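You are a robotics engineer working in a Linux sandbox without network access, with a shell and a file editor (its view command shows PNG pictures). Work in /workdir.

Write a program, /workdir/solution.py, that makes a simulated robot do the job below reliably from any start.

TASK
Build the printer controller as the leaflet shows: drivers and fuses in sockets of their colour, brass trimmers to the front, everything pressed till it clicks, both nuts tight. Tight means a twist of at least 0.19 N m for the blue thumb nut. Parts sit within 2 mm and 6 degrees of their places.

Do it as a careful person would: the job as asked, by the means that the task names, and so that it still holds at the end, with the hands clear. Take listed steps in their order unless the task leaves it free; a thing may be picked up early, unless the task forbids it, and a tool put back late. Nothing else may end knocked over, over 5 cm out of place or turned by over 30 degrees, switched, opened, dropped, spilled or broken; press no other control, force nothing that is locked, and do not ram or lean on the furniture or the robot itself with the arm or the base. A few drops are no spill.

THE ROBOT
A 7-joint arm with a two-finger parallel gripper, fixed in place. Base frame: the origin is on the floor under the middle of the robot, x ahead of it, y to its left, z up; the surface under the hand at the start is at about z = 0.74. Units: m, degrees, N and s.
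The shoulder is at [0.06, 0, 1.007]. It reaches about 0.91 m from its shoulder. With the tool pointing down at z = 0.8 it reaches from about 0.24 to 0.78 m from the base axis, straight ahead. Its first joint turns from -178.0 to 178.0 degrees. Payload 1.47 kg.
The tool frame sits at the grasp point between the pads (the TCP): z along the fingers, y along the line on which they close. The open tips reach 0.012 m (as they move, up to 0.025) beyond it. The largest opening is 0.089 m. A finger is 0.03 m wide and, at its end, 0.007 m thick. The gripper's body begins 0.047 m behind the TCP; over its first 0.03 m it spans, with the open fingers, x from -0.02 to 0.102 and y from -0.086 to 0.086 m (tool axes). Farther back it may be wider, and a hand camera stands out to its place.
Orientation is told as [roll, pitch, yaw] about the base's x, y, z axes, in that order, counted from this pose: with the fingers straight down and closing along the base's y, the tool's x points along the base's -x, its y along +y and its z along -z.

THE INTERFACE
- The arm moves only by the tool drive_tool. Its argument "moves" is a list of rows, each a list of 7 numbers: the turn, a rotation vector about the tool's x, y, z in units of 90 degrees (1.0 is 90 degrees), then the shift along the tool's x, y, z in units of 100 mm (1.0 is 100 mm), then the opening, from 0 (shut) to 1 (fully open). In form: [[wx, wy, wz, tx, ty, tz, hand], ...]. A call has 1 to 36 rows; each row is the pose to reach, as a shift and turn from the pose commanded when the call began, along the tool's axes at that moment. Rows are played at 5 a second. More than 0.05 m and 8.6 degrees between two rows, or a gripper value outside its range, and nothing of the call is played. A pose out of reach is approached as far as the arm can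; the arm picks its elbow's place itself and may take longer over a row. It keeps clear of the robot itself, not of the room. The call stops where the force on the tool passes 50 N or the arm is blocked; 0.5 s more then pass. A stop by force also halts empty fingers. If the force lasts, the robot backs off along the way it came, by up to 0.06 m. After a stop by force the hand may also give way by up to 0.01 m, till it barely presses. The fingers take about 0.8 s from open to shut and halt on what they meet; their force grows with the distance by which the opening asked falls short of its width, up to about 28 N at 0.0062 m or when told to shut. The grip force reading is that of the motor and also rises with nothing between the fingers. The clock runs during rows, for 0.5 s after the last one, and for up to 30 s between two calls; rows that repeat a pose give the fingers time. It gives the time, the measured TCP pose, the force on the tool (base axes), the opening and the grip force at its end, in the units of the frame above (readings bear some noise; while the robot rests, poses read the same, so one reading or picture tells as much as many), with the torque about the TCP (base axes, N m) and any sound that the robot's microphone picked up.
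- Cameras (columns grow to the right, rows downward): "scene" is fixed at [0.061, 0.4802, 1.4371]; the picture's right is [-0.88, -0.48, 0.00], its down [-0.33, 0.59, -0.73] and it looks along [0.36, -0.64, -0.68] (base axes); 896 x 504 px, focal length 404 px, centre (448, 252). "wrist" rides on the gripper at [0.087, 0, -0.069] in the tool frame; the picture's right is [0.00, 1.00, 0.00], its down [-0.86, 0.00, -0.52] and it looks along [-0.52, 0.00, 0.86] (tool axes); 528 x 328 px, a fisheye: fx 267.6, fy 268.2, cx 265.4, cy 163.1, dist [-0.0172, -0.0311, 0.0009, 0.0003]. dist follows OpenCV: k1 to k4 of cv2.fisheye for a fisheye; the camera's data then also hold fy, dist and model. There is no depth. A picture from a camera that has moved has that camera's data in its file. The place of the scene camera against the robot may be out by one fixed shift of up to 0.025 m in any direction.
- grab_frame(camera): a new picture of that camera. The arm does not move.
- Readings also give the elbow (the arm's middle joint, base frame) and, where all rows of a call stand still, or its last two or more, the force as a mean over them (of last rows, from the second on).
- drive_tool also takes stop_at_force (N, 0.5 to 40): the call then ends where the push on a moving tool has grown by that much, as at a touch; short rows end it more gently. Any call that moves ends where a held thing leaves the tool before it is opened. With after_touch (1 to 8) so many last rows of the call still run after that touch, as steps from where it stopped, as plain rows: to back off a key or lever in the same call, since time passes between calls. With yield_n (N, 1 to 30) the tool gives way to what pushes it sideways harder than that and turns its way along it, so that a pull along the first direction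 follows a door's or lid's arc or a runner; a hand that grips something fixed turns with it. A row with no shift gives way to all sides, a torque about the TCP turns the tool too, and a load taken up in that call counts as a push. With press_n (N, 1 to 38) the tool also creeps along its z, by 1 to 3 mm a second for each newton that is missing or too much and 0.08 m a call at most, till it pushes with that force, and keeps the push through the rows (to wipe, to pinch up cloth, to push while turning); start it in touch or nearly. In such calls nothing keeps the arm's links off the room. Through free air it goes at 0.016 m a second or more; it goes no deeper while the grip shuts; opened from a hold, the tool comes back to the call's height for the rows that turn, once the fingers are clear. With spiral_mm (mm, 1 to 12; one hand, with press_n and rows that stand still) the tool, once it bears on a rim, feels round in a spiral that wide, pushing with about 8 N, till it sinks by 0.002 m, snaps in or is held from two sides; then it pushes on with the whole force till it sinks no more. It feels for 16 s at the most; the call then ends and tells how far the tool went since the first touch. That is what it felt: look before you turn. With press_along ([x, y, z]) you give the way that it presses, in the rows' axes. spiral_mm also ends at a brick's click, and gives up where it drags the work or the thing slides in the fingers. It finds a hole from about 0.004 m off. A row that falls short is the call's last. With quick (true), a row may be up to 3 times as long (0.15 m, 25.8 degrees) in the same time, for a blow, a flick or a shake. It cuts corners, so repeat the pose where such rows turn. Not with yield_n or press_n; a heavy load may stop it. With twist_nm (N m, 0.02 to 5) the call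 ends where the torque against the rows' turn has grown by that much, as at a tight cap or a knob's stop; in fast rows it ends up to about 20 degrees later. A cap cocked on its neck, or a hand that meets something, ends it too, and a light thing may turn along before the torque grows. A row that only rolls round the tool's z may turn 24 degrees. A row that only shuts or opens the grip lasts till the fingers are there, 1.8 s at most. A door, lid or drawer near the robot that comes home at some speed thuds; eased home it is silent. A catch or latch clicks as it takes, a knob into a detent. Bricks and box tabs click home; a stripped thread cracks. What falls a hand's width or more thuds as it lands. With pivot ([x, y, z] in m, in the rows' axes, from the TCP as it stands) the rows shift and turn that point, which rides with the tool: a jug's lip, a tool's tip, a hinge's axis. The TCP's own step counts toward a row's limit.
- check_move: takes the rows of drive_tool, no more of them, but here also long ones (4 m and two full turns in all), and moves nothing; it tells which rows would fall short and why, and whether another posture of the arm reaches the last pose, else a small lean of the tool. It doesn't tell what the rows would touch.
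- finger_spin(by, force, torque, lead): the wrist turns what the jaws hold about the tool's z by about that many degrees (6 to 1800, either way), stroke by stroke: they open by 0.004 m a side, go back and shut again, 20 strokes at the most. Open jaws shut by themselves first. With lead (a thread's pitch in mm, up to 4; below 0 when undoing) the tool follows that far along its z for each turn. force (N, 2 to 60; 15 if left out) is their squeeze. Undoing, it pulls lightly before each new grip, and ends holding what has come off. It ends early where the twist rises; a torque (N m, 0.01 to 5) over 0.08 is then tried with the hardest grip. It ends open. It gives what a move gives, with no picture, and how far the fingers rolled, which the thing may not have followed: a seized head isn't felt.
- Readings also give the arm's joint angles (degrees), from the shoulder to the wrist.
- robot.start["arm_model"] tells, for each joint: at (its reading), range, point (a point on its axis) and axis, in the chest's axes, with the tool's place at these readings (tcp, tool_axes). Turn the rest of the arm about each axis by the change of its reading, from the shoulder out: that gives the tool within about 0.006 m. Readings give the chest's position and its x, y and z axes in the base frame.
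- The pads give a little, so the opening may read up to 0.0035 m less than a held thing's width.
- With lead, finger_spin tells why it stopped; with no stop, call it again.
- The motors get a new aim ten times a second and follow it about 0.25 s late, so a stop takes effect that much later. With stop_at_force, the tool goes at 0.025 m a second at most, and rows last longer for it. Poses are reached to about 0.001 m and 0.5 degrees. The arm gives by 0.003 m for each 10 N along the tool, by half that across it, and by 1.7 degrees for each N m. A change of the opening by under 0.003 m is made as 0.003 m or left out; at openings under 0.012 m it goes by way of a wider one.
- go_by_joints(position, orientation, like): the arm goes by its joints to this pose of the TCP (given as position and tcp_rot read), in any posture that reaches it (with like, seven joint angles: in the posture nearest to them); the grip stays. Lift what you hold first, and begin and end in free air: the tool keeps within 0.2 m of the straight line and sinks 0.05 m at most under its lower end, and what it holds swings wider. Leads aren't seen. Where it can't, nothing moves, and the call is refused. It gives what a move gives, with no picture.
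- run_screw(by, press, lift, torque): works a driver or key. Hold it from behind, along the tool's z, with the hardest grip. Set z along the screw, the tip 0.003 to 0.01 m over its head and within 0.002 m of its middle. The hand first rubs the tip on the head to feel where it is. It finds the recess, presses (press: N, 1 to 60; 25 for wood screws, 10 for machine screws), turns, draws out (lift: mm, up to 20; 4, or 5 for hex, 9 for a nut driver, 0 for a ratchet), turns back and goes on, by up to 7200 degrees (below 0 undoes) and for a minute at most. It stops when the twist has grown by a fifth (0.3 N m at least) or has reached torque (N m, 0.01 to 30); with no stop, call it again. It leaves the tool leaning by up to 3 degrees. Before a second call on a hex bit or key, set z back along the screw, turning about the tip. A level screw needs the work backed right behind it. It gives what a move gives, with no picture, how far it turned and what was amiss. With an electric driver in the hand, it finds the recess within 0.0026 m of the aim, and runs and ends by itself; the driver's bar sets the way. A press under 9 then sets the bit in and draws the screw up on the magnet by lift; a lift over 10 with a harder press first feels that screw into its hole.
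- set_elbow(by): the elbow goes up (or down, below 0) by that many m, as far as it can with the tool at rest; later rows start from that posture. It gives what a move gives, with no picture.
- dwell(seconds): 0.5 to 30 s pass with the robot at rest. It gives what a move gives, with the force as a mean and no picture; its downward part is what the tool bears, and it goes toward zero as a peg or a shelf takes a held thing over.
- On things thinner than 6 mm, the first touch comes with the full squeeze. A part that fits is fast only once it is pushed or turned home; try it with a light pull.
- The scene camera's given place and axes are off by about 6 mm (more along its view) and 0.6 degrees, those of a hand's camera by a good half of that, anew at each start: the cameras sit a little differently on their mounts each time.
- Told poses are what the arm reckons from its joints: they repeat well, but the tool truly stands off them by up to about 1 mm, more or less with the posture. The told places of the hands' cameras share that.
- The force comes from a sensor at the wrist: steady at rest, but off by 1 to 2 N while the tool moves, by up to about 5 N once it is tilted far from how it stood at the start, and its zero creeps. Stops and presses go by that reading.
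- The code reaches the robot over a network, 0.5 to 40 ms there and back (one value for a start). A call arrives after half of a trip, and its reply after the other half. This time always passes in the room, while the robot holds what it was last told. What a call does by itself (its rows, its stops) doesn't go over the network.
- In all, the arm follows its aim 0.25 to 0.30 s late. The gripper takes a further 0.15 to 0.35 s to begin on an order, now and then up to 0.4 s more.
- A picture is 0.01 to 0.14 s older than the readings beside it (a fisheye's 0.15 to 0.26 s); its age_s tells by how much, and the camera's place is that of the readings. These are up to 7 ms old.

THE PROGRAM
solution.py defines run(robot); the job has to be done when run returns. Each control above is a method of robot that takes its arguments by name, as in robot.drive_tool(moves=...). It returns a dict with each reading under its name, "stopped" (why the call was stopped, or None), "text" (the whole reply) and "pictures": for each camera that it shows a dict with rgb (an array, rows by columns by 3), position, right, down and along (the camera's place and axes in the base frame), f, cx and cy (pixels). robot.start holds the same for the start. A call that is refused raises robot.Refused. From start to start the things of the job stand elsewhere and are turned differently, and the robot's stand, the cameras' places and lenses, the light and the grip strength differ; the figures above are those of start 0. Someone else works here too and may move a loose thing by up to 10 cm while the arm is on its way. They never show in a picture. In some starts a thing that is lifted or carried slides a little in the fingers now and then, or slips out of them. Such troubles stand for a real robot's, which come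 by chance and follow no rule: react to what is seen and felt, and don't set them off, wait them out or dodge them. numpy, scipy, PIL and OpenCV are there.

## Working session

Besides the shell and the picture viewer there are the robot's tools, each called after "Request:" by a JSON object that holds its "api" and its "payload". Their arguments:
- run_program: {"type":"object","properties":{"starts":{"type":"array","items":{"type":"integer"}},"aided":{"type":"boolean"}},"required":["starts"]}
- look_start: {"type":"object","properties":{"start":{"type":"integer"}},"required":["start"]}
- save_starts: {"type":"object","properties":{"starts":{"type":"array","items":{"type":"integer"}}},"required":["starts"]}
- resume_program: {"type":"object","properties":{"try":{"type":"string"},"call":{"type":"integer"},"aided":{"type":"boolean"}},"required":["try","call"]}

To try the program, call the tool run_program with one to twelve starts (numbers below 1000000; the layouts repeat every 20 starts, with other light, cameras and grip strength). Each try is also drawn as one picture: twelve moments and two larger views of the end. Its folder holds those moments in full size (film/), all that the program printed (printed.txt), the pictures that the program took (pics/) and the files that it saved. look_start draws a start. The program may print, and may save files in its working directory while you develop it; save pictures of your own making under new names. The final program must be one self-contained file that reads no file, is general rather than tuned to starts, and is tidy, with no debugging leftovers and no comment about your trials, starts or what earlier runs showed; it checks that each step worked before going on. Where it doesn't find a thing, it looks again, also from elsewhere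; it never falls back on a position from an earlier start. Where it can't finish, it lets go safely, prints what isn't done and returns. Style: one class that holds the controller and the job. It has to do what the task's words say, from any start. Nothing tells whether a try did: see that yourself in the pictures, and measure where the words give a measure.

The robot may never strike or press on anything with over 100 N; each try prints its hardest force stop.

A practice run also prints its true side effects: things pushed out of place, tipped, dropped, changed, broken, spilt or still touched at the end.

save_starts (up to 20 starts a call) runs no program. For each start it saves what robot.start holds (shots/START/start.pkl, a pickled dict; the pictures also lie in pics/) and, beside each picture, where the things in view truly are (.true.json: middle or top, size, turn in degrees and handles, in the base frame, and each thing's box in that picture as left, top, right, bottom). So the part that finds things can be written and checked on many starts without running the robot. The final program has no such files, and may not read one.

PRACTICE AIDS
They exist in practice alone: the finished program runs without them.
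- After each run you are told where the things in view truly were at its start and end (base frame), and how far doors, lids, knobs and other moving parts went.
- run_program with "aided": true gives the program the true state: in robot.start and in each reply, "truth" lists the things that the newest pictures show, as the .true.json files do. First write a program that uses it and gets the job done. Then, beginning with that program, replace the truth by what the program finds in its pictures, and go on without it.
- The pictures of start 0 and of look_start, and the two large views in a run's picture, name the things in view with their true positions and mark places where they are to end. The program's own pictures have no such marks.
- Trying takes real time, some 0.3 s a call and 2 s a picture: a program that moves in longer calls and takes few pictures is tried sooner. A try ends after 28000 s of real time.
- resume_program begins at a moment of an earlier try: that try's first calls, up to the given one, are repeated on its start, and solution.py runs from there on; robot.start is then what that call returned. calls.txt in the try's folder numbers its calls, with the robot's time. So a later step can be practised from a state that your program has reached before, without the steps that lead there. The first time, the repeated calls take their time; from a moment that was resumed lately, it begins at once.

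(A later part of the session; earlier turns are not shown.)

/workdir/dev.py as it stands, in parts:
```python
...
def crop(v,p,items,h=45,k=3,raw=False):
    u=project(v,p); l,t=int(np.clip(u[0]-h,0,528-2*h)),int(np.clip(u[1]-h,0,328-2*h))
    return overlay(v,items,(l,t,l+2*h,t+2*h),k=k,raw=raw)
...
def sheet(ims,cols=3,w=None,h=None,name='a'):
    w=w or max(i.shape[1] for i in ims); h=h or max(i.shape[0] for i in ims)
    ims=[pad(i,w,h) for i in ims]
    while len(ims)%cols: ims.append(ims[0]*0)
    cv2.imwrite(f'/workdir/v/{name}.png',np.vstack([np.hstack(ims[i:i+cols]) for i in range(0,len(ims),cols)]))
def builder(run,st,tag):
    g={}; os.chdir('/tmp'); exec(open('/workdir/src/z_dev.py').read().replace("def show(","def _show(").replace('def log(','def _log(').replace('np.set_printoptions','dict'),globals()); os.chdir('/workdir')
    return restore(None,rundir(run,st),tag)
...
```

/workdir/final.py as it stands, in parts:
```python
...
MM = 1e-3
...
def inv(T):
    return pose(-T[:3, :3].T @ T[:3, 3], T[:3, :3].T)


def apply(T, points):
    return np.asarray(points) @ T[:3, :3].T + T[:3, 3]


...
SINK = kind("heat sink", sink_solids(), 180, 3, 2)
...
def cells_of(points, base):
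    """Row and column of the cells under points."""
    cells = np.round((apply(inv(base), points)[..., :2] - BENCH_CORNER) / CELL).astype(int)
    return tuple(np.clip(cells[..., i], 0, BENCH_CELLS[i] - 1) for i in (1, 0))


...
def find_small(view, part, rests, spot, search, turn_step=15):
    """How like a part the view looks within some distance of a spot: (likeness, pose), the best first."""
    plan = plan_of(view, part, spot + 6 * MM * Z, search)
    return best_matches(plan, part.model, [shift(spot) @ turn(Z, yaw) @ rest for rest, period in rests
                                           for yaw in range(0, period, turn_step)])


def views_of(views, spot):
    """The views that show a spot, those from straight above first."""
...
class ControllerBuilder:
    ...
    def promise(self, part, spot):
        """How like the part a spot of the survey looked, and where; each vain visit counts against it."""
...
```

Request:
{"api": "run_program", "payload": {"starts": [222,223,225,226,228,229,230,232,235,236,238,239], "aided": true}}

```text
start 222: the program ran to its end; ended at 2948 s after 1889 calls; force stops 0; side effects: none; picture: runs/053_start222/film.png
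truly, at the start (base frame, m): controller cover middle [0.521, 0.096, 0.756], turned -88.0 degrees; controller board middle [0.264, 0.191, 0.757], turned -87.0 degrees; red stepper driver middle [0.268, -0.095, 0.746], turned -101.0 degrees; green stepper driver middle [0.287, 0.053, 0.746], turned -151.0 degrees; purple stepper driver middle [0.229, -0.164, 0.746], turned -80.0 degrees; white stepper driver middle [0.24, -0.009, 0.746], turned -69.0 degrees; blue stepper driver middle [0.309, -0.054, 0.746], turned -90.0 degrees; small heat sink middle [0.307, -0.123, 0.746], turned -179.0 degrees; small heat sink middle [0.528, -0.163, 0.746], turned -62.0 degrees; small heat sink middle [0.345, 0.09, 0.746], turned -159.0 degrees; small heat sink middle [0.284, -0.187, 0.746], turned 84.0 degrees; small heat sink middle [0.461, 0.054, 0.746], turned -14.0 degrees; radio module middle [0.487, -0.121, 0.747], turned -45.0 degrees; red fuse middle [0.425, 0.28, 0.755], turned -90.0 degrees; yellow fuse middle [0.381, 0.28, 0.755], turned -90.0 degrees; green terminal block middle [0.585, 0.237, 0.745], turned 173.0 degrees
truly, at the end (base frame, m): controller cover middle [0.422, 0.075, 0.788], turned 90.0 degrees; controller board middle [0.423, 0.075, 0.756], turned -90.0 degrees; radio module middle [0.405, 0.075, 0.761], turned -90.0 degrees; cover fan middle [0.422, 0.075, 0.793], turned 90.0 degrees; blue thumb nut middle [0.423, -0.033, 0.794], turned -144.0 degrees; blue thumb nut middle [0.423, 0.184, 0.794], turned 78.0 degrees; cover rest middle [0.521, 0.096, 0.746], turned -88.0 degrees; bed glue tube middle [0.338, -0.26, 0.782], turned -90.0 degrees; sensor case middle [0.266, -0.26, 0.764], turned -90.0 degrees; white tray middle [0.483, -0.3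, 0.751], turned -90.0 degrees; circuit board rest middle [0.264, 0.191, 0.746], turned -87.0 degrees; leaflet middle [0.744, 0.024, 0.873], turned -87.0 degrees; rod oil bottle middle [0.338, -0.34, 0.784], turned -90.0 degrees; grease pot middle [0.266, -0.34, 0.765], turned -90.0 degrees
green driver: it is no longer where it was

start 223: the program ran to its end; ended at 2921 s after 1899 calls; force stops 0; side effects: none; picture: runs/053_start223/film.png
truly, at the start (base frame, m): controller cover middle [0.479, 0.51, 0.756], turned -45.0 degrees; controller board middle [0.192, 0.389, 0.757], turned -48.0 degrees; green stepper driver middle [0.296, 0.292, 0.746], turned -47.0 degrees; purple stepper driver middle [0.443, 0.124, 0.746], turned -31.0 degrees; white stepper driver middle [0.396, 0.313, 0.746], turned -65.0 degrees; blue stepper driver middle [0.369, 0.254, 0.746], turned -51.0 degrees; small heat sink middle [0.271, 0.238, 0.746], turned -176.0 degrees; red fuse middle [0.244, 0.569, 0.755], turned -45.0 degrees; yellow fuse middle [0.213, 0.538, 0.755], turned -45.0 degrees; green terminal block middle [0.249, 0.462, 0.745], turned -30.0 degrees; green terminal block middle [0.291, 0.431, 0.745], turned -116.0 degrees; cover fan middle [0.448, 0.229, 0.745], turned -31.0 degrees; blue thumb nut middle [0.587, 0.41, 0.746], turned 67.0 degrees; blue thumb nut middle [0.646, 0.358, 0.746], turned -42.0 degrees; short axle spacer middle [0.045, 0.66, 0.744], turned -45.0 degrees; grey thumb nut middle [0.105, 0.677, 0.746], turned -45.0 degrees
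truly, at the end (base frame, m): controller cover middle [0.387, 0.423, 0.788], turned 135.0 degrees; controller board middle [0.387, 0.423, 0.756], turned -45.0 degrees; green terminal block middle [0.322, 0.462, 0.764], turned -45.0 degrees; green terminal block middle [0.427, 0.358, 0.764], turned 135.0 degrees; cover fan middle [0.387, 0.423, 0.793], turned -135.0 degrees; blue thumb nut middle [0.311, 0.5, 0.794], turned -3.0 degrees; blue thumb nut middle [0.464, 0.346, 0.794], turned -13.0 degrees; cover rest middle [0.479, 0.51, 0.746], turned -45.0 degrees; bed glue tube middle [0.564, 0.126, 0.782], turned -45.0 degrees; sensor case middle [0.513, 0.075, 0.764], turned -45.0 degrees; white tray middle [0.695, 0.2, 0.751], turned -45.0 degrees; circuit board rest middle [0.192, 0.389, 0.746], turned -48.0 degrees; leaflet middle [0.627, 0.623, 0.873], turned -51.0 degrees; rod oil bottle middle [0.621, 0.069, 0.784], turned -45.0 degrees; grease pot middle [0.57, 0.018, 0.765], turned -45.0 degrees
heat sink: it slipped out of the fingers

start 225: the program ran to its end; ended at 2771 s after 1783 calls; force stops 0; side effects: none; picture: runs/053_start225/film.png
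truly, at the start (base frame, m): controller cover middle [0.594, 0.098, 0.756], turned -93.0 degrees; controller board middle [0.318, 0.197, 0.757], turned -91.0 degrees; red stepper driver middle [0.382, -0.07, 0.746], turned -68.0 degrees; green stepper driver middle [0.381, 0.087, 0.746], turned -152.0 degrees; purple stepper driver middle [0.311, -0.199, 0.746], turned -117.0 degrees; white stepper driver middle [0.297, 0.029, 0.746], turned -70.0 degrees; blue stepper driver middle [0.398, 0.022, 0.746], turned -121.0 degrees; small heat sink middle [0.417, 0.084, 0.746], turned -98.0 degrees; small heat sink middle [0.403, -0.026, 0.746], turned -39.0 degrees; small heat sink middle [0.52, -0.064, 0.746], turned -18.0 degrees; small heat sink middle [0.468, -0.115, 0.746], turned -120.0 degrees; small heat sink middle [0.531, 0.156, 0.746], turned -159.0 degrees; radio module middle [0.528, 0.003, 0.747], turned -2.0 degrees; red fuse middle [0.475, 0.28, 0.755], turned -90.0 degrees; yellow fuse middle [0.431, 0.28, 0.755], turned -90.0 degrees; green terminal block middle [0.526, 0.216, 0.745], turned 109.0 degrees
truly, at the end (base frame, m): controller cover middle [0.474, 0.075, 0.788], turned 90.0 degrees; controller board middle [0.473, 0.075, 0.756], turned -90.0 degrees; red stepper driver middle [0.487, 0.143, 0.761], turned -90.0 degrees; green stepper driver middle [0.487, 0.109, 0.761], turned -90.0 degrees; purple stepper driver middle [0.487, 0.075, 0.761], turned -90.0 degrees; radio module middle [0.455, 0.075, 0.761], turned -90.0 degrees; cover fan middle [0.474, 0.075, 0.793], turned 0.0 degrees; blue thumb nut middle [0.473, -0.033, 0.794], turned -154.0 degrees; blue thumb nut middle [0.473, 0.184, 0.794], turned 65.0 degrees; cover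 rest middle [0.594, 0.098, 0.746], turned -93.0 degrees; bed glue tube middle [0.388, -0.26, 0.782], turned -90.0 degrees; sensor case middle [0.316, -0.26, 0.764], turned -90.0 degrees; white tray middle [0.533, -0.3, 0.751], turned -90.0 degrees; circuit board rest middle [0.318, 0.197, 0.746], turned -91.0 degrees; leaflet middle [0.785, 0.036, 0.873], turned -84.0 degrees; rod oil bottle middle [0.388, -0.34, 0.784], turned -90.0 degrees
red fuse: it slipped out of the fingers
yellow fuse: it is no longer where it was
radio module: it slipped out of the fingers
terminal block: it slipped out of the fingers

start 226: the program ran to its end; ended at 2915 s after 1887 calls; force stops 0; side effects: none; picture: runs/053_start226/film.png
truly, at the start (base frame, m): controller cover middle [0.448, 0.515, 0.756], turned -48.0 degrees; controller board middle [0.193, 0.436, 0.757], turned -47.0 degrees; red stepper driver middle [0.418, 0.229, 0.746], turned -16.0 degrees; green stepper driver middle [0.281, 0.276, 0.746], turned 147.0 degrees; purple stepper driver middle [0.514, 0.222, 0.746], turned -51.0 degrees; white stepper driver middle [0.348, 0.298, 0.746], turned -25.0 degrees; blue stepper driver middle [0.342, 0.223, 0.746], turned -53.0 degrees; small heat sink middle [0.414, 0.125, 0.746], turned 83.0 degrees; small heat sink middle [0.56, 0.368, 0.746], turned -117.0 degrees; small heat sink middle [0.223, 0.322, 0.746], turned 128.0 degrees; small heat sink middle [0.402, 0.476, 0.746], turned 34.0 degrees; small heat sink middle [0.394, 0.295, 0.746], turned -132.0 degrees; radio module middle [0.24, 0.493, 0.747], turned -134.0 degrees; red fuse middle [0.235, 0.59, 0.745], turned 97.0 degrees; yellow fuse middle [0.206, 0.562, 0.745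], turned 7.0 degrees; green terminal block middle [0.397, 0.748, 0.745], turned 67.0 degrees
truly, at the end (base frame, m): controller cover middle [0.387, 0.422, 0.788], turned 135.0 degrees; controller board middle [0.387, 0.423, 0.756], turned -45.0 degrees; cover fan middle [0.387, 0.422, 0.793], turned 135.0 degrees; blue thumb nut middle [0.464, 0.346, 0.794], turned 86.0 degrees; blue thumb nut middle [0.311, 0.5, 0.794], turned 115.0 degrees; cover rest middle [0.448, 0.515, 0.746], turned -48.0 degrees; bed glue tube middle [0.564, 0.126, 0.782], turned -45.0 degrees; sensor case middle [0.513, 0.075, 0.764], turned -45.0 degrees; white tray middle [0.695, 0.2, 0.751], turned -45.0 degrees; leaflet middle [0.621, 0.608, 0.873], turned -54.0 degrees; circuit board rest middle [0.193, 0.436, 0.746], turned -47.0 degrees; rod oil bottle middle [0.621, 0.069, 0.784], turned -45.0 degrees; grease pot middle [0.57, 0.018, 0.765], turned -45.0 degrees

start 228: the program ran to its end; ended at 2513 s after 1518 calls; force stops 1, the hardest at 50 N; side effects: none; picture: runs/053_start228/film.png
truly, at the start (base frame, m): controller cover middle [0.339, 0.548, 0.756], turned -48.0 degrees; controller board middle [0.087, 0.453, 0.757], turned -48.0 degrees; red stepper driver middle [0.362, 0.25, 0.746], turned -29.0 degrees; green stepper driver middle [0.263, 0.326, 0.746], turned -58.0 degrees; purple stepper driver middle [0.344, 0.285, 0.746], turned -63.0 degrees; white stepper driver middle [0.179, 0.334, 0.746], turned -73.0 degrees; blue stepper driver middle [0.262, 0.255, 0.746], turned -18.0 degrees; small heat sink middle [0.084, 0.374, 0.746], turned 37.0 degrees; small heat sink middle [0.191, 0.596, 0.746], turned -16.0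 degrees; small heat sink middle [0.233, 0.44, 0.746], turned -127.0 degrees; small heat sink middle [0.164, 0.559, 0.746], turned 99.0 degrees; small heat sink middle [0.395, 0.187, 0.746], turned 78.0 degrees; radio module middle [0.324, 0.316, 0.747], turned -144.0 degrees; red fuse middle [0.138, 0.605, 0.755], turned -45.0 degrees; yellow fuse middle [0.107, 0.573, 0.755], turned -45.0 degrees; green terminal block middle [0.218, 0.392, 0.745], turned 63.0 degrees
truly, at the end (base frame, m): controller cover middle [0.281, 0.457, 0.788], turned 135.0 degrees; controller board middle [0.281, 0.458, 0.756], turned -45.0 degrees; red stepper driver middle [0.244, 0.517, 0.761], turned -45.0 degrees; green stepper driver middle [0.268, 0.492, 0.761], turned -45.0 degrees; purple stepper driver middle [0.292, 0.468, 0.761], turned -46.0 degrees; white stepper driver middle [0.316, 0.444, 0.761], turned -45.0 degrees; blue stepper driver middle [0.34, 0.42, 0.761], turned -45.0 degrees; radio module middle [0.269, 0.446, 0.761], turned 135.0 degrees; cover fan middle [0.281, 0.457, 0.793], turned -135.0 degrees; blue thumb nut middle [0.205, 0.535, 0.794], turned -71.0 degrees; blue thumb nut middle [0.358, 0.381, 0.794], turned 154.0 degrees; cover rest middle [0.339, 0.548, 0.746], turned -48.0 degrees; bed glue tube middle [0.458, 0.161, 0.782], turned -45.0 degrees; leaflet middle [0.518, 0.611, 0.873], turned -44.0 degrees; sensor case middle [0.407, 0.11, 0.764], turned -45.0 degrees; white tray middle [0.589, 0.235, 0.751], turned -45.0 degrees
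green driver: it is no longer where it was
yellow fuse: it is no longer where it was

start 229: the program ran to its end; ended at 3386 s after 2109 calls; force stops 1, the hardest at 50 N; side effects: none; picture: runs/053_start229/film.png
truly, at the start (base frame, m): controller cover middle [0.42, 0.49, 0.756], turned -45.0 degrees; controller board middle [0.207, 0.349, 0.757], turned -45.0 degrees; red stepper driver middle [0.484, 0.177, 0.746], turned 127.0 degrees; green stepper driver middle [0.284, 0.228, 0.746], turned 113.0 degrees; purple stepper driver middle [0.508, 0.15, 0.746], turned -32.0 degrees; white stepper driver middle [0.354, 0.198, 0.746], turned -15.0 degrees; blue stepper driver middle [0.432, 0.114, 0.746], turned -63.0 degrees; small heat sink middle [0.202, 0.267, 0.746], turned -68.0 degrees; small heat sink middle [0.34, 0.315, 0.746], turned 108.0 degrees; small heat sink middle [0.35, 0.268, 0.746], turned -11.0 degrees; small heat sink middle [0.64, 0.286, 0.746], turned -15.0 degrees; small heat sink middle [0.701, 0.331, 0.746], turned -44.0 degrees; radio module middle [0.451, 0.0, 0.747], turned 142.0 degrees; red fuse middle [0.244, 0.499, 0.755], turned -45.0 degrees; yellow fuse middle [0.255, 0.431, 0.743], turned 118.0 degrees; green terminal block middle [0.366, 0.457, 0.745], turned -81.0 degrees
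truly, at the end (base frame, m): controller cover middle [0.387, 0.352, 0.788], turned 135.0 degrees; controller board middle [0.387, 0.352, 0.756], turned -45.0 degrees; red stepper driver middle [0.35, 0.41, 0.761], turned -45.0 degrees; green stepper driver middle [0.374, 0.386, 0.761], turned -45.0 degrees; purple stepper driver middle [0.398, 0.362, 0.761], turned -45.0 degrees; white stepper driver middle [0.422, 0.338, 0.761], turned -45.0 degrees; blue stepper driver middle [0.446, 0.314, 0.761], turned -45.0 degrees; small heat sink middle [0.399, 0.364, 0.773], turned -45.0 degrees; small heat sink middle [0.351, 0.412, 0.773], turned 135.0 degrees; small heat sink middle [0.447, 0.316, 0.773], turned 135.0 degrees; small heat sink middle [0.423, 0.34, 0.773], turned -46.0 degrees; small heat sink middle [0.375, 0.388, 0.773], turned -45.0 degrees; radio module middle [0.375, 0.34, 0.761], turned 135.0 degrees; red fuse middle [0.349, 0.365, 0.763], turned -45.0 degrees; yellow fuse middle [0.401, 0.313, 0.763], turned 135.0 degrees; green terminal block middle [0.427, 0.287, 0.764], turned 135.0 degrees
blue driver: it slipped out of the fingers
heat sink: it slipped out of the fingers
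heat sink: it is no longer where it was
terminal block: it slipped out of the fingers
terminal block: it slipped out of the fingers

start 230: the program ran to its end; ended at 2388 s after 1495 calls; force stops 0; side effects: none; picture: runs/053_start230/film.png
truly, at the start (base frame, m): controller cover middle [0.325, 0.587, 0.756], turned -50.0 degrees; controller board middle [0.108, 0.474, 0.757], turned -38.0 degrees; red stepper driver middle [0.286, 0.307, 0.746], turned -10.0 degrees; green stepper driver middle [0.212, 0.392, 0.746], turned -18.0 degrees; purple stepper driver middle [0.281, 0.203, 0.746], turned -14.0 degrees; white stepper driver middle [0.187, 0.3, 0.746], turned -7.0 degrees; blue stepper driver middle [0.332, 0.228, 0.746], turned -16.0 degrees; small heat sink middle [0.262, 0.361, 0.746], turned 112.0 degrees; small heat sink middle [0.47, 0.428, 0.746], turned -179.0 degrees; small heat sink middle [0.304, 0.254, 0.746], turned 19.0 degrees; small heat sink middle [0.303, 0.383, 0.746], turned 77.0 degrees; small heat sink middle [0.493, 0.381, 0.746], turned 141.0 degrees; radio module middle [0.515, 0.437, 0.747], turned 47.0 degrees; red fuse middle [0.138, 0.605, 0.755], turned -45.0 degrees; yellow fuse middle [0.107, 0.573, 0.755], turned -45.0 degrees; green terminal block middle [0.203, 0.707, 0.745], turned 149.0 degrees
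truly, at the end (base frame, m): controller cover middle [0.281, 0.458, 0.788], turned 135.0 degrees; controller board middle [0.281, 0.458, 0.756], turned -45.0 degrees; red stepper driver middle [0.244, 0.517, 0.761], turned -45.0 degrees; green stepper driver middle [0.268, 0.492, 0.761], turned -45.0 degrees; purple stepper driver middle [0.292, 0.468, 0.761], turned -46.0 degrees; white stepper driver middle [0.316, 0.444, 0.761], turned -45.0 degrees; blue stepper driver middle [0.34, 0.42, 0.761], turned -45.0 degrees; small heat sink middle [0.245, 0.518, 0.773], turned 135.0 degrees; small heat sink middle [0.293, 0.47, 0.773], turned 135.0 degrees; small heat sink middle [0.269, 0.494, 0.773], turned 135.0 degrees; small heat sink middle [0.317, 0.446, 0.773], turned 135.0 degrees; small heat sink middle [0.341, 0.422, 0.773], turned 135.0 degrees; radio module middle [0.269, 0.445, 0.761], turned 135.0 degrees; cover fan middle [0.281, 0.458, 0.793], turned -45.0 degrees; blue thumb nut middle [0.358, 0.381, 0.794], turned 86.0 degrees; blue thumb nut middle [0.205, 0.535, 0.794], turned -2.0 degrees
purple driver: it is no longer where it was
yellow fuse: it is no longer where it was

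start 232: the program ran to its end; ended at 2593 s after 1560 calls; force stops 0; side effects: none; picture: runs/053_start232/film.png
truly, at the start (base frame, m): controller cover middle [0.396, 0.54, 0.756], turned -42.0 degrees; controller board middle [0.239, 0.415, 0.757], turned -47.0 degrees; red stepper driver middle [0.375, 0.188, 0.746], turned -44.0 degrees; green stepper driver middle [0.21, 0.334, 0.746], turned -60.0 degrees; purple stepper driver middle [0.44, 0.17, 0.746], turned -72.0 degrees; white stepper driver middle [0.379, 0.27, 0.746], turned -8.0 degrees; blue stepper driver middle [0.454, 0.25, 0.746], turned -22.0 degrees; small heat sink middle [0.136, 0.395, 0.746], turned -22.0 degrees; small heat sink middle [0.347, 0.292, 0.746], turned 60.0 degrees; small heat sink middle [0.363, 0.355, 0.746], turned 66.0 degrees; small heat sink middle [0.506, 0.302, 0.746], turned -76.0 degrees; small heat sink middle [0.413, 0.303, 0.746], turned 53.0 degrees; radio module middle [0.523, 0.185, 0.747], turned -166.0 degrees; red fuse middle [0.244, 0.569, 0.755], turned -45.0 degrees; yellow fuse middle [0.213, 0.538, 0.755], turned -45.0 degrees; green terminal block middle [0.369, 0.735, 0.745], turned 84.0 degrees
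truly, at the end (base frame, m): controller cover middle [0.387, 0.422, 0.788], turned 135.0 degrees; controller board middle [0.387, 0.423, 0.756], turned -45.0 degrees; radio module middle [0.375, 0.41, 0.761], turned 135.0 degrees; red fuse middle [0.348, 0.437, 0.763], turned -45.0 degrees; yellow fuse middle [0.401, 0.384, 0.763], turned -45.0 degrees; green terminal block middle [0.427, 0.358, 0.764], turned 135.0 degrees; green terminal block middle [0.322, 0.462, 0.764], turned -45.0 degrees; cover fan middle [0.387, 0.422, 0.793], turned -135.0 degrees; blue thumb nut middle [0.311, 0.5, 0.794], turned -5.0 degrees; blue thumb nut middle [0.464, 0.346, 0.794], turned 107.0 degrees; cover rest middle [0.396, 0.54, 0.746], turned -42.0 degrees; bed glue tube middle [0.564, 0.126, 0.782], turned -45.0 degrees; circuit board rest middle [0.24, 0.415, 0.746], turned -47.0 degrees; sensor case middle [0.513, 0.075, 0.764], turned -45.0 degrees; white tray middle [0.695, 0.2, 0.751], turned -45.0 degrees; leaflet middle [0.651, 0.588, 0.873], turned -44.0 degrees
heat sink: it slipped out of the fingers

start 235: the program ran to its end; ended at 2696 s after 1682 calls; force stops 0; side effects: none; picture: runs/053_start235/film.png
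truly, at the start (base frame, m): controller cover middle [0.418, 0.581, 0.756], turned -43.0 degrees; controller board middle [0.181, 0.461, 0.757], turned -39.0 degrees; red stepper driver middle [0.434, 0.255, 0.746], turned 3.0 degrees; green stepper driver middle [0.31, 0.4, 0.746], turned -62.0 degrees; purple stepper driver middle [0.433, 0.192, 0.746], turned -23.0 degrees; white stepper driver middle [0.288, 0.361, 0.746], turned -56.0 degrees; blue stepper driver middle [0.399, 0.216, 0.746], turned -76.0 degrees; small heat sink middle [0.432, 0.102, 0.746], turned -37.0 degrees; small heat sink middle [0.089, 0.451, 0.746], turned 75.0 degrees; small heat sink middle [0.447, 0.157, 0.746], turned -56.0 degrees; small heat sink middle [0.5, 0.394, 0.746], turned -178.0 degrees; small heat sink middle [0.541, 0.342, 0.746], turned 160.0 degrees; radio module middle [0.564, 0.456, 0.747], turned 177.0 degrees; red fuse middle [0.209, 0.605, 0.755], turned -45.0 degrees; yellow fuse middle [0.177, 0.573, 0.755], turned -45.0 degrees; green terminal block middle [0.415, 0.457, 0.745], turned 81.0 degrees
truly, at the end (base frame, m): controller cover middle [0.352, 0.457, 0.788], turned 135.0 degrees; controller board middle [0.352, 0.458, 0.756], turned -45.0 degrees; red stepper driver middle [0.314, 0.517, 0.761], turned -45.0 degrees; green stepper driver middle [0.338, 0.492, 0.761], turned -45.0 degrees; purple stepper driver middle [0.362, 0.468, 0.761], turned -45.0 degrees; white stepper driver middle [0.387, 0.444, 0.761], turned -45.0 degrees; blue stepper driver middle [0.41, 0.42, 0.761], turned -45.0 degrees; radio module middle [0.339, 0.446, 0.761], turned 135.0 degrees; cover fan middle [0.352, 0.457, 0.793], turned -45.0 degrees; blue thumb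 nut middle [0.429, 0.381, 0.794], turned -19.0 degrees; blue thumb nut middle [0.275, 0.535, 0.794], turned -35.0 degrees; cover rest middle [0.418, 0.581, 0.746], turned -43.0 degrees; bed glue tube middle [0.529, 0.161, 0.782], turned -45.0 degrees; circuit board rest middle [0.181, 0.461, 0.746], turned -40.0 degrees; sensor case middle [0.478, 0.11, 0.764], turned -45.0 degrees; white tray middle [0.66, 0.235, 0.751], turned -45.0 degrees
heat sink: it is no longer where it was
yellow fuse: it is no longer where it was

start 236: the program ran to its end; ended at 2280 s after 1372 calls; force stops 0; side effects: none; picture: runs/053_start236/film.png
truly, at the start (base frame, m): controller cover middle [0.624, 0.029, 0.756], turned -84.0 degrees; controller board middle [0.327, 0.158, 0.757], turned -101.0 degrees; red stepper driver middle [0.362, -0.223, 0.746], turned -97.0 degrees; green stepper driver middle [0.405, 0.085, 0.746], turned -83.0 degrees; purple stepper driver middle [0.312, -0.144, 0.746], turned -49.0 degrees; white stepper driver middle [0.311, -0.038, 0.746], turned -78.0 degrees; blue stepper driver middle [0.288, 0.016, 0.746], turned -85.0 degrees; small heat sink middle [0.316, -0.226, 0.746], turned 156.0 degrees; small heat sink middle [0.511, 0.186, 0.746], turned -20.0 degrees; small heat sink middle [0.266, -0.197, 0.746], turned 121.0 degrees; small heat sink middle [0.558, -0.103, 0.746], turned 108.0 degrees; small heat sink middle [0.543, -0.2, 0.746], turned 96.0 degrees; radio module middle [0.394, -0.086, 0.747], turned -162.0 degrees; red fuse middle [0.475, 0.23, 0.755], turned -90.0 degrees; yellow fuse middle [0.431, 0.23, 0.755], turned -90.0 degrees; green terminal block middle [0.607, 0.177, 0.745], turned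 -163.0 degrees
truly, at the end (base frame, m): controller cover middle [0.472, 0.025, 0.788], turned 90.0 degrees; controller board middle [0.473, 0.025, 0.756], turned -90.0 degrees; red stepper driver middle [0.487, 0.093, 0.761], turned -90.0 degrees; green stepper driver middle [0.487, 0.059, 0.761], turned -90.0 degrees; purple stepper driver middle [0.488, 0.025, 0.761], turned -91.0 degrees; white stepper driver middle [0.488, -0.009, 0.761], turned -90.0 degrees; blue stepper driver middle [0.488, -0.043, 0.761], turned -90.0 degrees; small heat sink middle [0.489, 0.093, 0.773], turned 90.0 degrees; radio module middle [0.455, 0.025, 0.761], turned -90.0 degrees; cover fan middle [0.472, 0.025, 0.793], turned 0.0 degrees; blue thumb nut middle [0.473, 0.134, 0.794], turned -69.0 degrees; blue thumb nut middle [0.473, -0.084, 0.794], turned 46.0 degrees; cover rest middle [0.624, 0.029, 0.746], turned -84.0 degrees; bed glue tube middle [0.388, -0.31, 0.782], turned -90.0 degrees; sensor case middle [0.316, -0.31, 0.764], turned -90.0 degrees; white tray middle [0.533, -0.35, 0.751], turned -90.0 degrees

start 238: the program ran to its end; ended at 3092 s after 1996 calls; force stops 0; side effects: none; picture: runs/053_start238/film.png
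truly, at the start (base frame, m): controller cover middle [0.59, -0.009, 0.756], turned -86.0 degrees; controller board middle [0.323, 0.091, 0.757], turned -84.0 degrees; red stepper driver middle [0.365, -0.223, 0.746], turned -105.0 degrees; green stepper driver middle [0.392, -0.16, 0.746], turned -104.0 degrees; purple stepper driver middle [0.384, -0.31, 0.746], turned -94.0 degrees; white stepper driver middle [0.279, -0.049, 0.746], turned -87.0 degrees; blue stepper driver middle [0.351, -0.179, 0.746], turned -114.0 degrees; small heat sink middle [0.52, -0.131, 0.746], turned 90.0 degrees; small heat sink middle [0.526, -0.086, 0.746], turned -96.0 degrees; small heat sink middle [0.333, -0.121, 0.746], turned 98.0 degrees; small heat sink middle [0.298, -0.172, 0.746], turned 176.0 degrees; small heat sink middle [0.66, -0.15, 0.746], turned 166.0 degrees; radio module middle [0.391, -0.266, 0.747], turned 131.0 degrees; red fuse middle [0.475, 0.18, 0.755], turned -90.0 degrees; yellow fuse middle [0.431, 0.18, 0.755], turned -90.0 degrees; green terminal block middle [0.391, -0.063, 0.745], turned -150.0 degrees
truly, at the end (base frame, m): controller cover middle [0.472, -0.025, 0.788], turned -90.0 degrees; controller board middle [0.473, -0.025, 0.756], turned -90.0 degrees; red stepper driver middle [0.487, 0.043, 0.761], turned -90.0 degrees; green stepper driver middle [0.487, 0.009, 0.761], turned -90.0 degrees; purple stepper driver middle [0.488, -0.025, 0.761], turned -90.0 degrees; white stepper driver middle [0.488, -0.059, 0.761], turned -90.0 degrees; blue stepper driver middle [0.488, -0.093, 0.761], turned -90.0 degrees; small heat sink middle [0.49, -0.093, 0.773], turned 90.0 degrees; small heat sink middle [0.49, -0.025, 0.773],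 turned -90.0 degrees; small heat sink middle [0.489, 0.009, 0.773], turned 90.0 degrees; small heat sink middle [0.489, 0.043, 0.773], turned -90.0 degrees; small heat sink middle [0.49, -0.059, 0.773], turned -90.0 degrees; cover fan middle [0.472, -0.025, 0.793], turned 90.0 degrees; blue thumb nut middle [0.473, -0.133, 0.794], turned 94.0 degrees; blue thumb nut middle [0.473, 0.084, 0.794], turned -166.0 degrees; cover rest middle [0.59, -0.009, 0.746], turned -86.0 degrees
heat sink: it was not found

start 239: the program ran to its end; ended at 2931 s after 1868 calls; force stops 0; side effects: none; picture: runs/053_start239/film.png
truly, at the start (base frame, m): controller cover middle [0.394, 0.503, 0.756], turned -47.0 degrees; controller board middle [0.209, 0.348, 0.757], turned -40.0 degrees; red stepper driver middle [0.476, 0.096, 0.746], turned -44.0 degrees; green stepper driver middle [0.382, 0.241, 0.746], turned -23.0 degrees; purple stepper driver middle [0.391, 0.108, 0.746], turned -48.0 degrees; white stepper driver middle [0.345, 0.18, 0.746], turned -51.0 degrees; blue stepper driver middle [0.456, 0.159, 0.746], turned -73.0 degrees; small heat sink middle [0.526, 0.397, 0.746], turned -30.0 degrees; small heat sink middle [0.299, 0.198, 0.746], turned -49.0 degrees; small heat sink middle [0.397, 0.163, 0.746], turned 180.0 degrees; small heat sink middle [0.402, 0.037, 0.746], turned 114.0 degrees; small heat sink middle [0.604, 0.236, 0.746], turned -173.0 degrees; radio module middle [0.269, 0.39, 0.747], turned -98.0 degrees; red fuse middle [0.267, 0.487, 0.745], turned -61.0 degrees; yellow fuse middle [0.213, 0.467, 0.755], turned -45.0 degrees; green terminal block middle [0.119, 0.33, 0.745], turned 166.0 degrees
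truly, at the end (base frame, m): controller cover middle [0.387, 0.352, 0.788], turned 135.0 degrees; controller board middle [0.387, 0.352, 0.756], turned -45.0 degrees; red stepper driver middle [0.35, 0.41, 0.761], turned -45.0 degrees; green stepper driver middle [0.374, 0.386, 0.761], turned -45.0 degrees; purple stepper driver middle [0.398, 0.362, 0.761], turned -45.0 degrees; white stepper driver middle [0.422, 0.338, 0.761], turned -45.0 degrees; blue stepper driver middle [0.446, 0.314, 0.761], turned -45.0 degrees; small heat sink middle [0.423, 0.34, 0.773], turned 135.0 degrees; small heat sink middle [0.447, 0.316, 0.773], turned -45.0 degrees; small heat sink middle [0.399, 0.364, 0.773], turned 135.0 degrees; cover fan middle [0.387, 0.352, 0.793], turned -45.0 degrees; blue thumb nut middle [0.311, 0.429, 0.794], turned 95.0 degrees; blue thumb nut middle [0.464, 0.275, 0.794], turned 43.0 degrees; bed glue tube middle [0.564, 0.055, 0.782], turned -45.0 degrees; cover rest middle [0.394, 0.503, 0.746], turned -47.0 degrees; leaflet middle [0.625, 0.507, 0.873], turned -41.0 degrees
yellow fuse: it is no longer where it was
```

```bash
cd /workdir; grep -c "pop" runs/053*/log.txt; grep -h "pop" runs/053*/log.txt | cut -c1-150; for s in 228 229; do echo == $s; grep -n -B7 -A5 -i "stopped.*force" runs/053_start$s/log.txt | cut -c1-260; done
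```

```text
runs/053_start222/log.txt:0
runs/053_start223/log.txt:0
runs/053_start225/log.txt:0
runs/053_start226/log.txt:0
runs/053_start228/log.txt:1
runs/053_start229/log.txt:0
runs/053_start230/log.txt:0
runs/053_start232/log.txt:0
runs/053_start235/log.txt:0
runs/053_start236/log.txt:0
runs/053_start238/log.txt:0
runs/053_start239/log.txt:0
421 press<ease_off 6 14.0 2 291.3 468.8 786.3 [0.1, 0.2, -45.5] F [1.3, 1.2, 15.0] g 20.4 q7 -87 heard: pop
== 228
371-574 follow<travel 21 83.3 381.1 791.5 [0.1, 0.0, -82.8] F [-0.1, 0.3, 0.2] g 22.8 q7 -10
372-576 picture 86 look_again<take<fetch
373-# hover ([84.3, 373.8, 739.9, -0.0, -0.0, 37.1], (0.85), 'off', ([ 0.1, -0.2]))
374-577 follow<settle 1 82.5 382.6 792.5 [0.1, 0.1, -82.8] F [0.4, 0.2, 0.2] g 22.8 q7 -10
375-579 follow<settle 1 83.9 382.3 791.1 [0.1, 0.0, -82.8] F [0.3, 0.1, 0.0] g 22.8 q7 -10
376-581 creep<take 12 5 83.0 381.2 769.4 [0.1, 0.0, -82.8] F [-0.2, 0.3, 0.5] g 22.8 q7 -9 stopped in row 12: TOUCH
377-# short 1.2
378:583 set_gap<take 3 83.0 381.3 769.3 [-0.1, 0.1, -82.8] F [0.2, 0.1, -0.3] g 13.2 q7 -10 stopped in row 1: the force on the tool passed its limit at 50 N (the readings are from after the stop); the commanded pose is now the measured one
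379-584 creep<take 5 6 83.1 381.0 782.2 [-0.1, 0.1, -82.8] F [-0.1, 0.0, 0.0] g 13.2 q7 -10
380-587 follow<travel 10 257.8 331.0 779.4 [0.0, 0.1, -120.0] F [0.2, 0.3, 0.2] g 13.2 q7 -1
381-588 creep<put_down 15 3 256.7 332.1 768.7 [0.0, 0.1, -119.9] F [0.0, 0.4, -0.2] g 13.2 q7 -2 stopped in row 14: TOUCH
382-# put down [252.9, 325.4, 740.0, -0.0, -0.0, 0.0] cost -1045 touch -0.7
383-590 set_gap<release 3 256.8 332.1 768.7 [0.0, 0.1, -119.9] F [0.1, 0.4, -0.3] g 22.0 q7 -2
== 229
960-1416 creep<feel 24 4 376.5 342.6 792.4 [0.0, -0.3, -135.1] F [-2.1, 0.7, 2.7] g 20.3 q7 -5 stopped in row 16: TOUCH
961-# touched [-0.3  0.3  5.9] seat yaw in tool 0
962-1417 press<insert 6 7 2 376.6 342.6 791.9 [0.0, -0.3, -135.1] F [-3.3, -0.7, 7.1] g 20.3 q7 -5
963-# offered [-0.2  0.2  5.4]
964-1418 press<peck 6 13 2 376.3 342.7 790.2 [0.0, 0.0, -135.1] F [-2.8, -0.7, 12.5] g 20.3 q7 -5
965-# pecked [-0.5 -0.4  3.7] 1.7
966-1419 press<insert 6 16 2 376.5 342.4 789.2 [0.0, 0.1, -135.1] F [-1.8, -0.1, 14.0] g 20.3 q7 -5
967:1420 press<insert 6 26 2 376.4 342.8 786.5 [0.1, 0.1, -135.1] F [-1.0, 1.5, 2.1] g 20.3 q7 -5 heard: snap stopped in row 2: the force on the tool passed its limit at 50 N (the readings are from after the stop); the commanded pose is now the measured one
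968-# pressed [-0.2  0.5  0. ] True
969-1421 press<ease_off 6 14.0 2 376.4 342.9 786.4 [0.2, 0.0, -135.1] F [-2.6, -0.5, 12.9] g 20.3 q7 -5
970-1422 press<ease_off 6 8.0 2 376.4 342.9 786.4 [0.2, 0.0, -135.1] F [-1.1, 0.9, 8.6] g 20.3 q7 -5
971-1423 set_gap<release 3 376.4 342.8 786.4 [0.3, 0.0, -135.1] F [-1.7, 1.1, 1.4] g 24.8 q7 -4
972-1424 follow<lift 4 375.0 341.3 813.1 [0.2, -0.4, -135.1] F [-1.8, 1.0, 1.2] g 24.8 q7 -3
```

```bash
cd /workdir && grep -n "^#" runs/053_start238/log.txt | sed -n '/checkpoint 10 /,/checkpoint 11 /p' | grep -v mend | cut -c1-190; grep -h "travel failed\|FAILED\|END" runs/053*/log.txt | sort | uniq -c
```

```text
579:# ==== checkpoint 10 call 858 real 950 sim 571
580:# ranked heat sink 0.68 [428.3, -472.3]
581:# ranked heat sink 0.68 [428.3, -472.3]
582:# ranked heat sink 0.68 [428.3, -472.3]
617:# ranked heat sink 0.97 [475.4, 73.9]
629:# inspect heat sink ([494.8, 73.4, 741.0, 0.2, 0.4, 0.7], (0.08), 0.19, True)
630:#   truth NOT FOUND [ 13.6 -36.7  26.5] -90.0 0
631:# ranked heat sink 0.77 [475.4, 73.9]
643:# inspect heat sink ([490.1, 81.9, 746.1, 93.5, 2.4, 89.0], (0.21), 0.27, True)
644:#   truth NOT FOUND [ 13.6 -36.7  26.5] -90.0 0
645:# ranked heat sink 0.74 [691.6, -225.0]
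651:# inspect heat sink ([694.8, -249.0, 740.7, 0.7, 0.0, 176.4], (0.12), 0.43, True)
652:#   truth NOT FOUND [-177.4   94.    -0.5] 90.0 0
653:# ranked heat sink 0.66 [428.1, -471.3]
663:# inspect heat sink ([447.1, -496.5, 746.3, 86.8, 6.1, 175.0], (0.26), 0.38, True)
664:#   truth NOT FOUND [ 91.9 340.3   0.2] 90.0 0
665:# ranked heat sink 0.87 [487.7, -130.0]
675:# inspect heat sink ([508.9, -98.8, 745.5, 18.8, -81.9, 156.0], (0.23), 0.18, True)
676:#   truth NOT FOUND [32.3 -6.8 -0.5] 90.0 0
677:# ranked heat sink 0.86 [453.2, 74.4]
692:# inspect heat sink ([479.3, 79.4, 745.8, 80.4, -10.2, -169.4], (0.12), 0.39, True)
693:#   truth NOT FOUND [ 35.8 -37.2  26.5] -90.0 0
694:# ranked heat sink 0.76 [444.8, -320.4]
708:# inspect heat sink ([459.0, -319.7, 745.9, 91.5, 3.4, -179.7], (0.19), 0.14, True)
709:#   truth NOT FOUND [ 81.  189.4  -0.5] 90.0 0
710:# ranked heat sink 0.76 [460.2, -310.9]
720:# inspect heat sink ([433.8, -336.3, 741.8, 2.6, -0.5, 93.4], (0.13), 0.04, True)
721:#   truth NOT FOUND [ 59.8 174.1  -0.5] 90.0 0
722:# ranked heat sink 0.76 [576.2, -117.2]
728:# inspect heat sink ([588.5, -98.9, 741.6, -4.3, 0.1, 5.4], (0.36), 0.22, True)
729:#   truth NOT FOUND [-56.2 -13.8   0.2] 90.0 0
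730:# ranked heat sink 0.75 [455.6, 197.2]
742:# inspect heat sink ([468.8, 186.9, 745.4, -166.6, -83.0, 166.4], (0.18), 0.32, True)
743:#   truth NOT FOUND [  33.4 -148.4   26.5] -90.0 0
744:# ranked heat sink 0.74 [408.5, -472.4]
754:# inspect heat sink ([445.5, -480.5, 748.9, -135.3, -71.6, 142.6], (0.36), 0.2, True)
755:#   truth NOT FOUND [111.5 341.4   0.2] 90.0 0
756:# ranked heat sink 0.74 [496.4, -21.2]
766:# inspect heat sink ([477.9, -19.4, 748.6, -134.2, -75.6, -131.7], (0.18), 0.18, False)
767:#   truth NOT FOUND [-0.6 -3.8 26.5] -90.0 0
768:# TROUBLE heat sink it was not found
782:# stray heat sink [-8. 20.  7.] 0.03
783:#   truth stray [(([-0.1, 17.3, 33. ]), 0, 0), (([-34.1,  16.4,  33. ]), 180, 0), (([33.9, 17.3, 33. ]), 0, 0), (([-68.1,  16.5,  33. ]), 0, 0), (([106. ,  47.2,   6. ]), 180, 0)] found 
822:# ranked heat sink 0.89 [701.6, 65.0]
833:# inspect heat sink ([715.9, 82.4, 751.2, -174.7, -73.4, 167.2], (0.23), 0.38, True)
834:#   truth NOT FOUND [-218.4  -22.    26.5] -90.0 0
835:# ranked heat sink 0.78 [582.0, -311.2]
846:# inspect heat sink ([611.0, -322.5, 749.8, -49.7, -75.0, -33.8], (0.27), 0.16, True)
847:#   truth NOT FOUND [-62.  174.4  -0.5] 90.0 0
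848:# ranked heat sink 0.78 [513.0, -131.1]
860:# inspect heat sink ([519.7, -131.4, 740.0, 0.0, 0.8, 90.0], (0.78), 0.58, True)
861:# grip heat sink [-0.0, -4.0, 28.3, -180.0, 0.0, -90.0] cost 504 504 w 13.0 gap 18.0  direct
864:# hover ([520.4, -131.2, 740.0, -0.0, 0.0, 89.1], (0.62), 'off', ([0.8, 0.1]))
868:# short 0.4
873:# truth in hand [-0.3 -0.3  0.5] tilt 0 yaw 0
874:# in hand ((0.53), (0.93), ([-1.2,  0.1, -0.1]), ([-0. ,  0.5,  0.1])) ((0.58), (0.97), ([ 0. ,  0.1, -2. ]), ([-0. ,  2.3,  0.1])) gap 0.0
878:# touched [-0.   0.2  1.5] seat yaw in tool -90
880:# offered [0.1 0.  1.3]
882:# pressed [0.2 0.6 0.1] True
897:# ==== checkpoint 11 call 1417 real 1876 sim 882
```

```bash
cd /workdir && cat > t.py <<'E'
from dev import *
b = builder('053', 238, 10)
p = np.array([0.520, -0.131, 0.74]); print(apply(inv(b.base), p) / MM)
print(len(b.spots), sorted((round(np.linalg.norm(s.at - p) / MM), round(s.area * 1e6), round(float(b.promise(SINK, s)[0]), 2)) for s in b.spots)[:5])
print(sorted(((round(float(b.promise(SINK, s)[0]), 2), np.round(apply(inv(b.base), s.at)[:2] / MM).tolist()) for s in b.spots), reverse=True)[:8])
vs = views_of(b.views, p)
print([round(float(find_small(v, SINK, SINK.rests, p, 8 * MM, 30)[0][0]), 2) for v in vs])
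ims = [crop(v, p + 0.006 * Z, [], 40, 4, True) for v in vs[:6]]
m = cv2.cvtColor(np.uint8(np.clip(np.maximum(b.loose, b.fixed) * 4000, 0, 255)), cv2.COLOR_GRAY2BGR)
for s in b.spots: r, c = cells_of(s.at, b.base); cv2.circle(m, (int(c), int(r)), 1, (0, 0, 255), -1)
r, c = cells_of(p, b.base); cv2.circle(m, (int(c), int(r)), 4, (0, 255, 0), 1)
ims.append(cv2.resize(m[r - 40:r + 40, c - 40:c + 40][::-1], None, fx=4, fy=4, interpolation=cv2.INTER_NEAREST))
sheet(ims, 4)
E
python3 t.py
```

```text
[105.95  47.15   0.  ]
74 [(4, 836, 0.6), (29, 836, 0.58), (71, 844, 0.59), (111, 2308, 0.25), (146, 792, 0.6)]
[(0.68, [432.0, -24.0]), (0.65, [288.0, 14.0]), (0.65, [-154.0, 34.0]), (0.63, [244.0, 280.0]), (0.63, [-32.0, 222.0]), (0.63, [-48.0, 222.0]), (0.63, [-205.0, -42.0]), (0.62, [290.0, -4.0])]
[0.66, 0.69, 0.52, 0.79, 0.69, 0.64, 0.64, 0.62]
```

View /workdir/v/a.png

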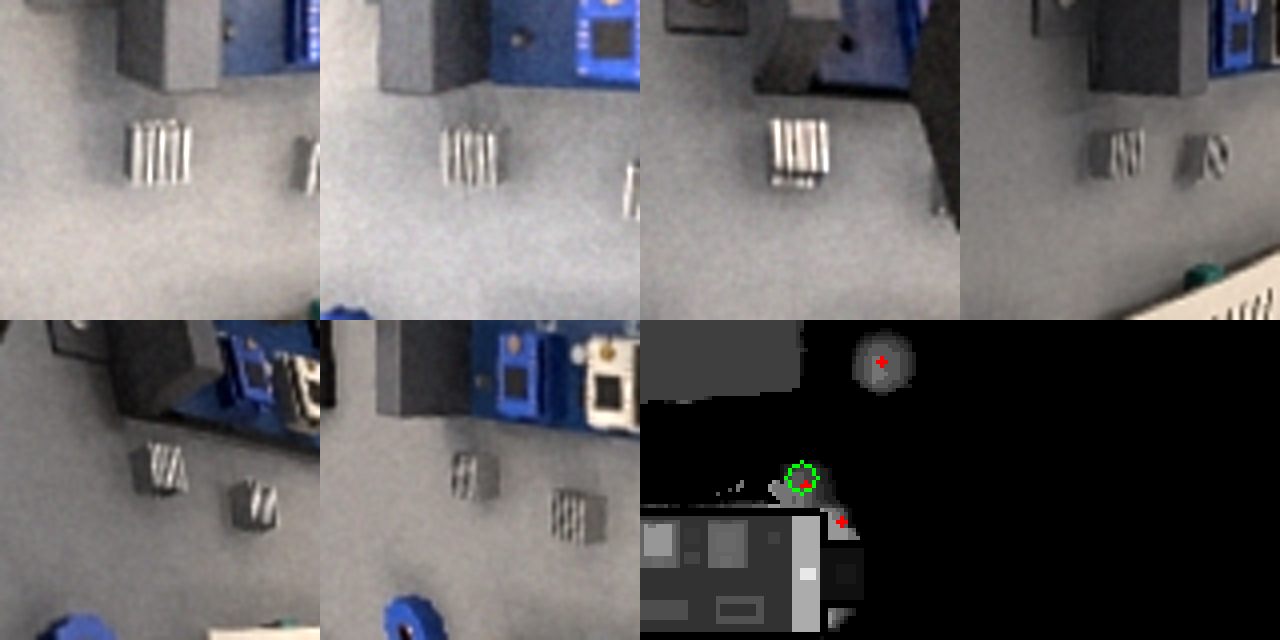

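```bash
cd /workdir; ls src; grep -n "def promise" -A48 src/*.py | cut -d: -f2- | cut -c1-150
```

```text
a_geom.py
b_fit.py
c_parts.py
d_arm.py
e_find.py
f_class.py
run.txt
z_dev.py
362:    def promise(self, part, spot):
src/f_class.py-363-        """How like the part a spot of the survey looked, and where; each vain visit counts against it."""

src/f_class.py-365-            matches = []
2]:
src/f_class.py-367-                score, T = find_small(view, part, self.rests_at(part, spot.at), spot.at, spot.search, 30)[0]
src/f_class.py-368-                matches.append((score - 0.2 * (score > 0.4 and not has_its_colour([view], part, T, self.usual)), T))
src/f_class.py-369-            matches = matches or [(0, shift(spot.at))]
src/f_class.py-370-            alone = spot.area < (3.4 * part.radius) ** 2 and self.loose[cells_of(spot.at, self.base)] < 50 * MM
src/f_class.py-371-            spot.matches[part.name] = np.mean([score for score, _ in matches]) + 0.15 * alone, matches[0][1]
src/f_class.py-372-        score, T = spot.matches[part.name]
src/f_class.py-373-        visits = sum(tried is part and apart(T, S)[0] < 15 * MM for tried, S in self.bad_guesses)
src/f_class.py-374-        return score - 0.2 * visits + 0.15 * self.is_new(apply(T, part.middle)), T
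src/f_class.py-375-



src/f_class.py-379-                yield level(self.last_held[part.name], self.table + STAND)
src/f_class.py-380-            yield from itertools.islice(self.large_sightings(part), count // 2)
src/f_class.py-381-            return

 match[0],
src/f_class.py-384-                           default=(0, None))
2])

src/f_class.py-387-                yield T
src/f_class.py-388-

src/f_class.py-390-        """The exact pose of a part that should be near T, or None."""
src/f_class.py-391-        middle = apply(T, part.middle)

src/f_class.py-393-            views = self.close_views(middle, 0.2, 2 + self.lost)
src/f_class.py-394-            result = (recognise_fallen if self.lost else recognise_large)(views, part, T)
src/f_class.py-395-            log('inspect', part.name, result and (show(result.pose), round(result.score, 2)))
src/f_class.py-396-            found = result and result.score > (0.53 if self.lost else 0.4)

src/f_class.py-398-            views = self.close_views(middle, 0.16, 4 if self.is_new(middle) and (self.lost or part is SINK) else 2)
src/f_class.py-399-            views = [self.unblocked(view, self.table + 2 * part.radius) for view in views]
2], self.table], 18 * MM)
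src/f_class.py-401-            log('inspect', part.name, result and (show(result.pose), round(result.score, 2), round(result.likeness, 2), bool(has_it
src/f_class.py-402-            found = (result and result.score + result.likeness > 1.1 and result.score > 0.5 * (part is SINK)
src/f_class.py-403-                     and has_its_colour(views, part, result.pose, self.usual)
src/f_class.py-404-                     and not self.on_assembly(apply(result.pose, part.middle)))

src/f_class.py-406-            return None
src/f_class.py-407-        T = right_way_up(views, part, result.pose, self.usual)
src/f_class.py-408-        raised = part.large or part in FUSES and self.holder[cells_of(middle, self.base)] > 0
1 + raised]))
```

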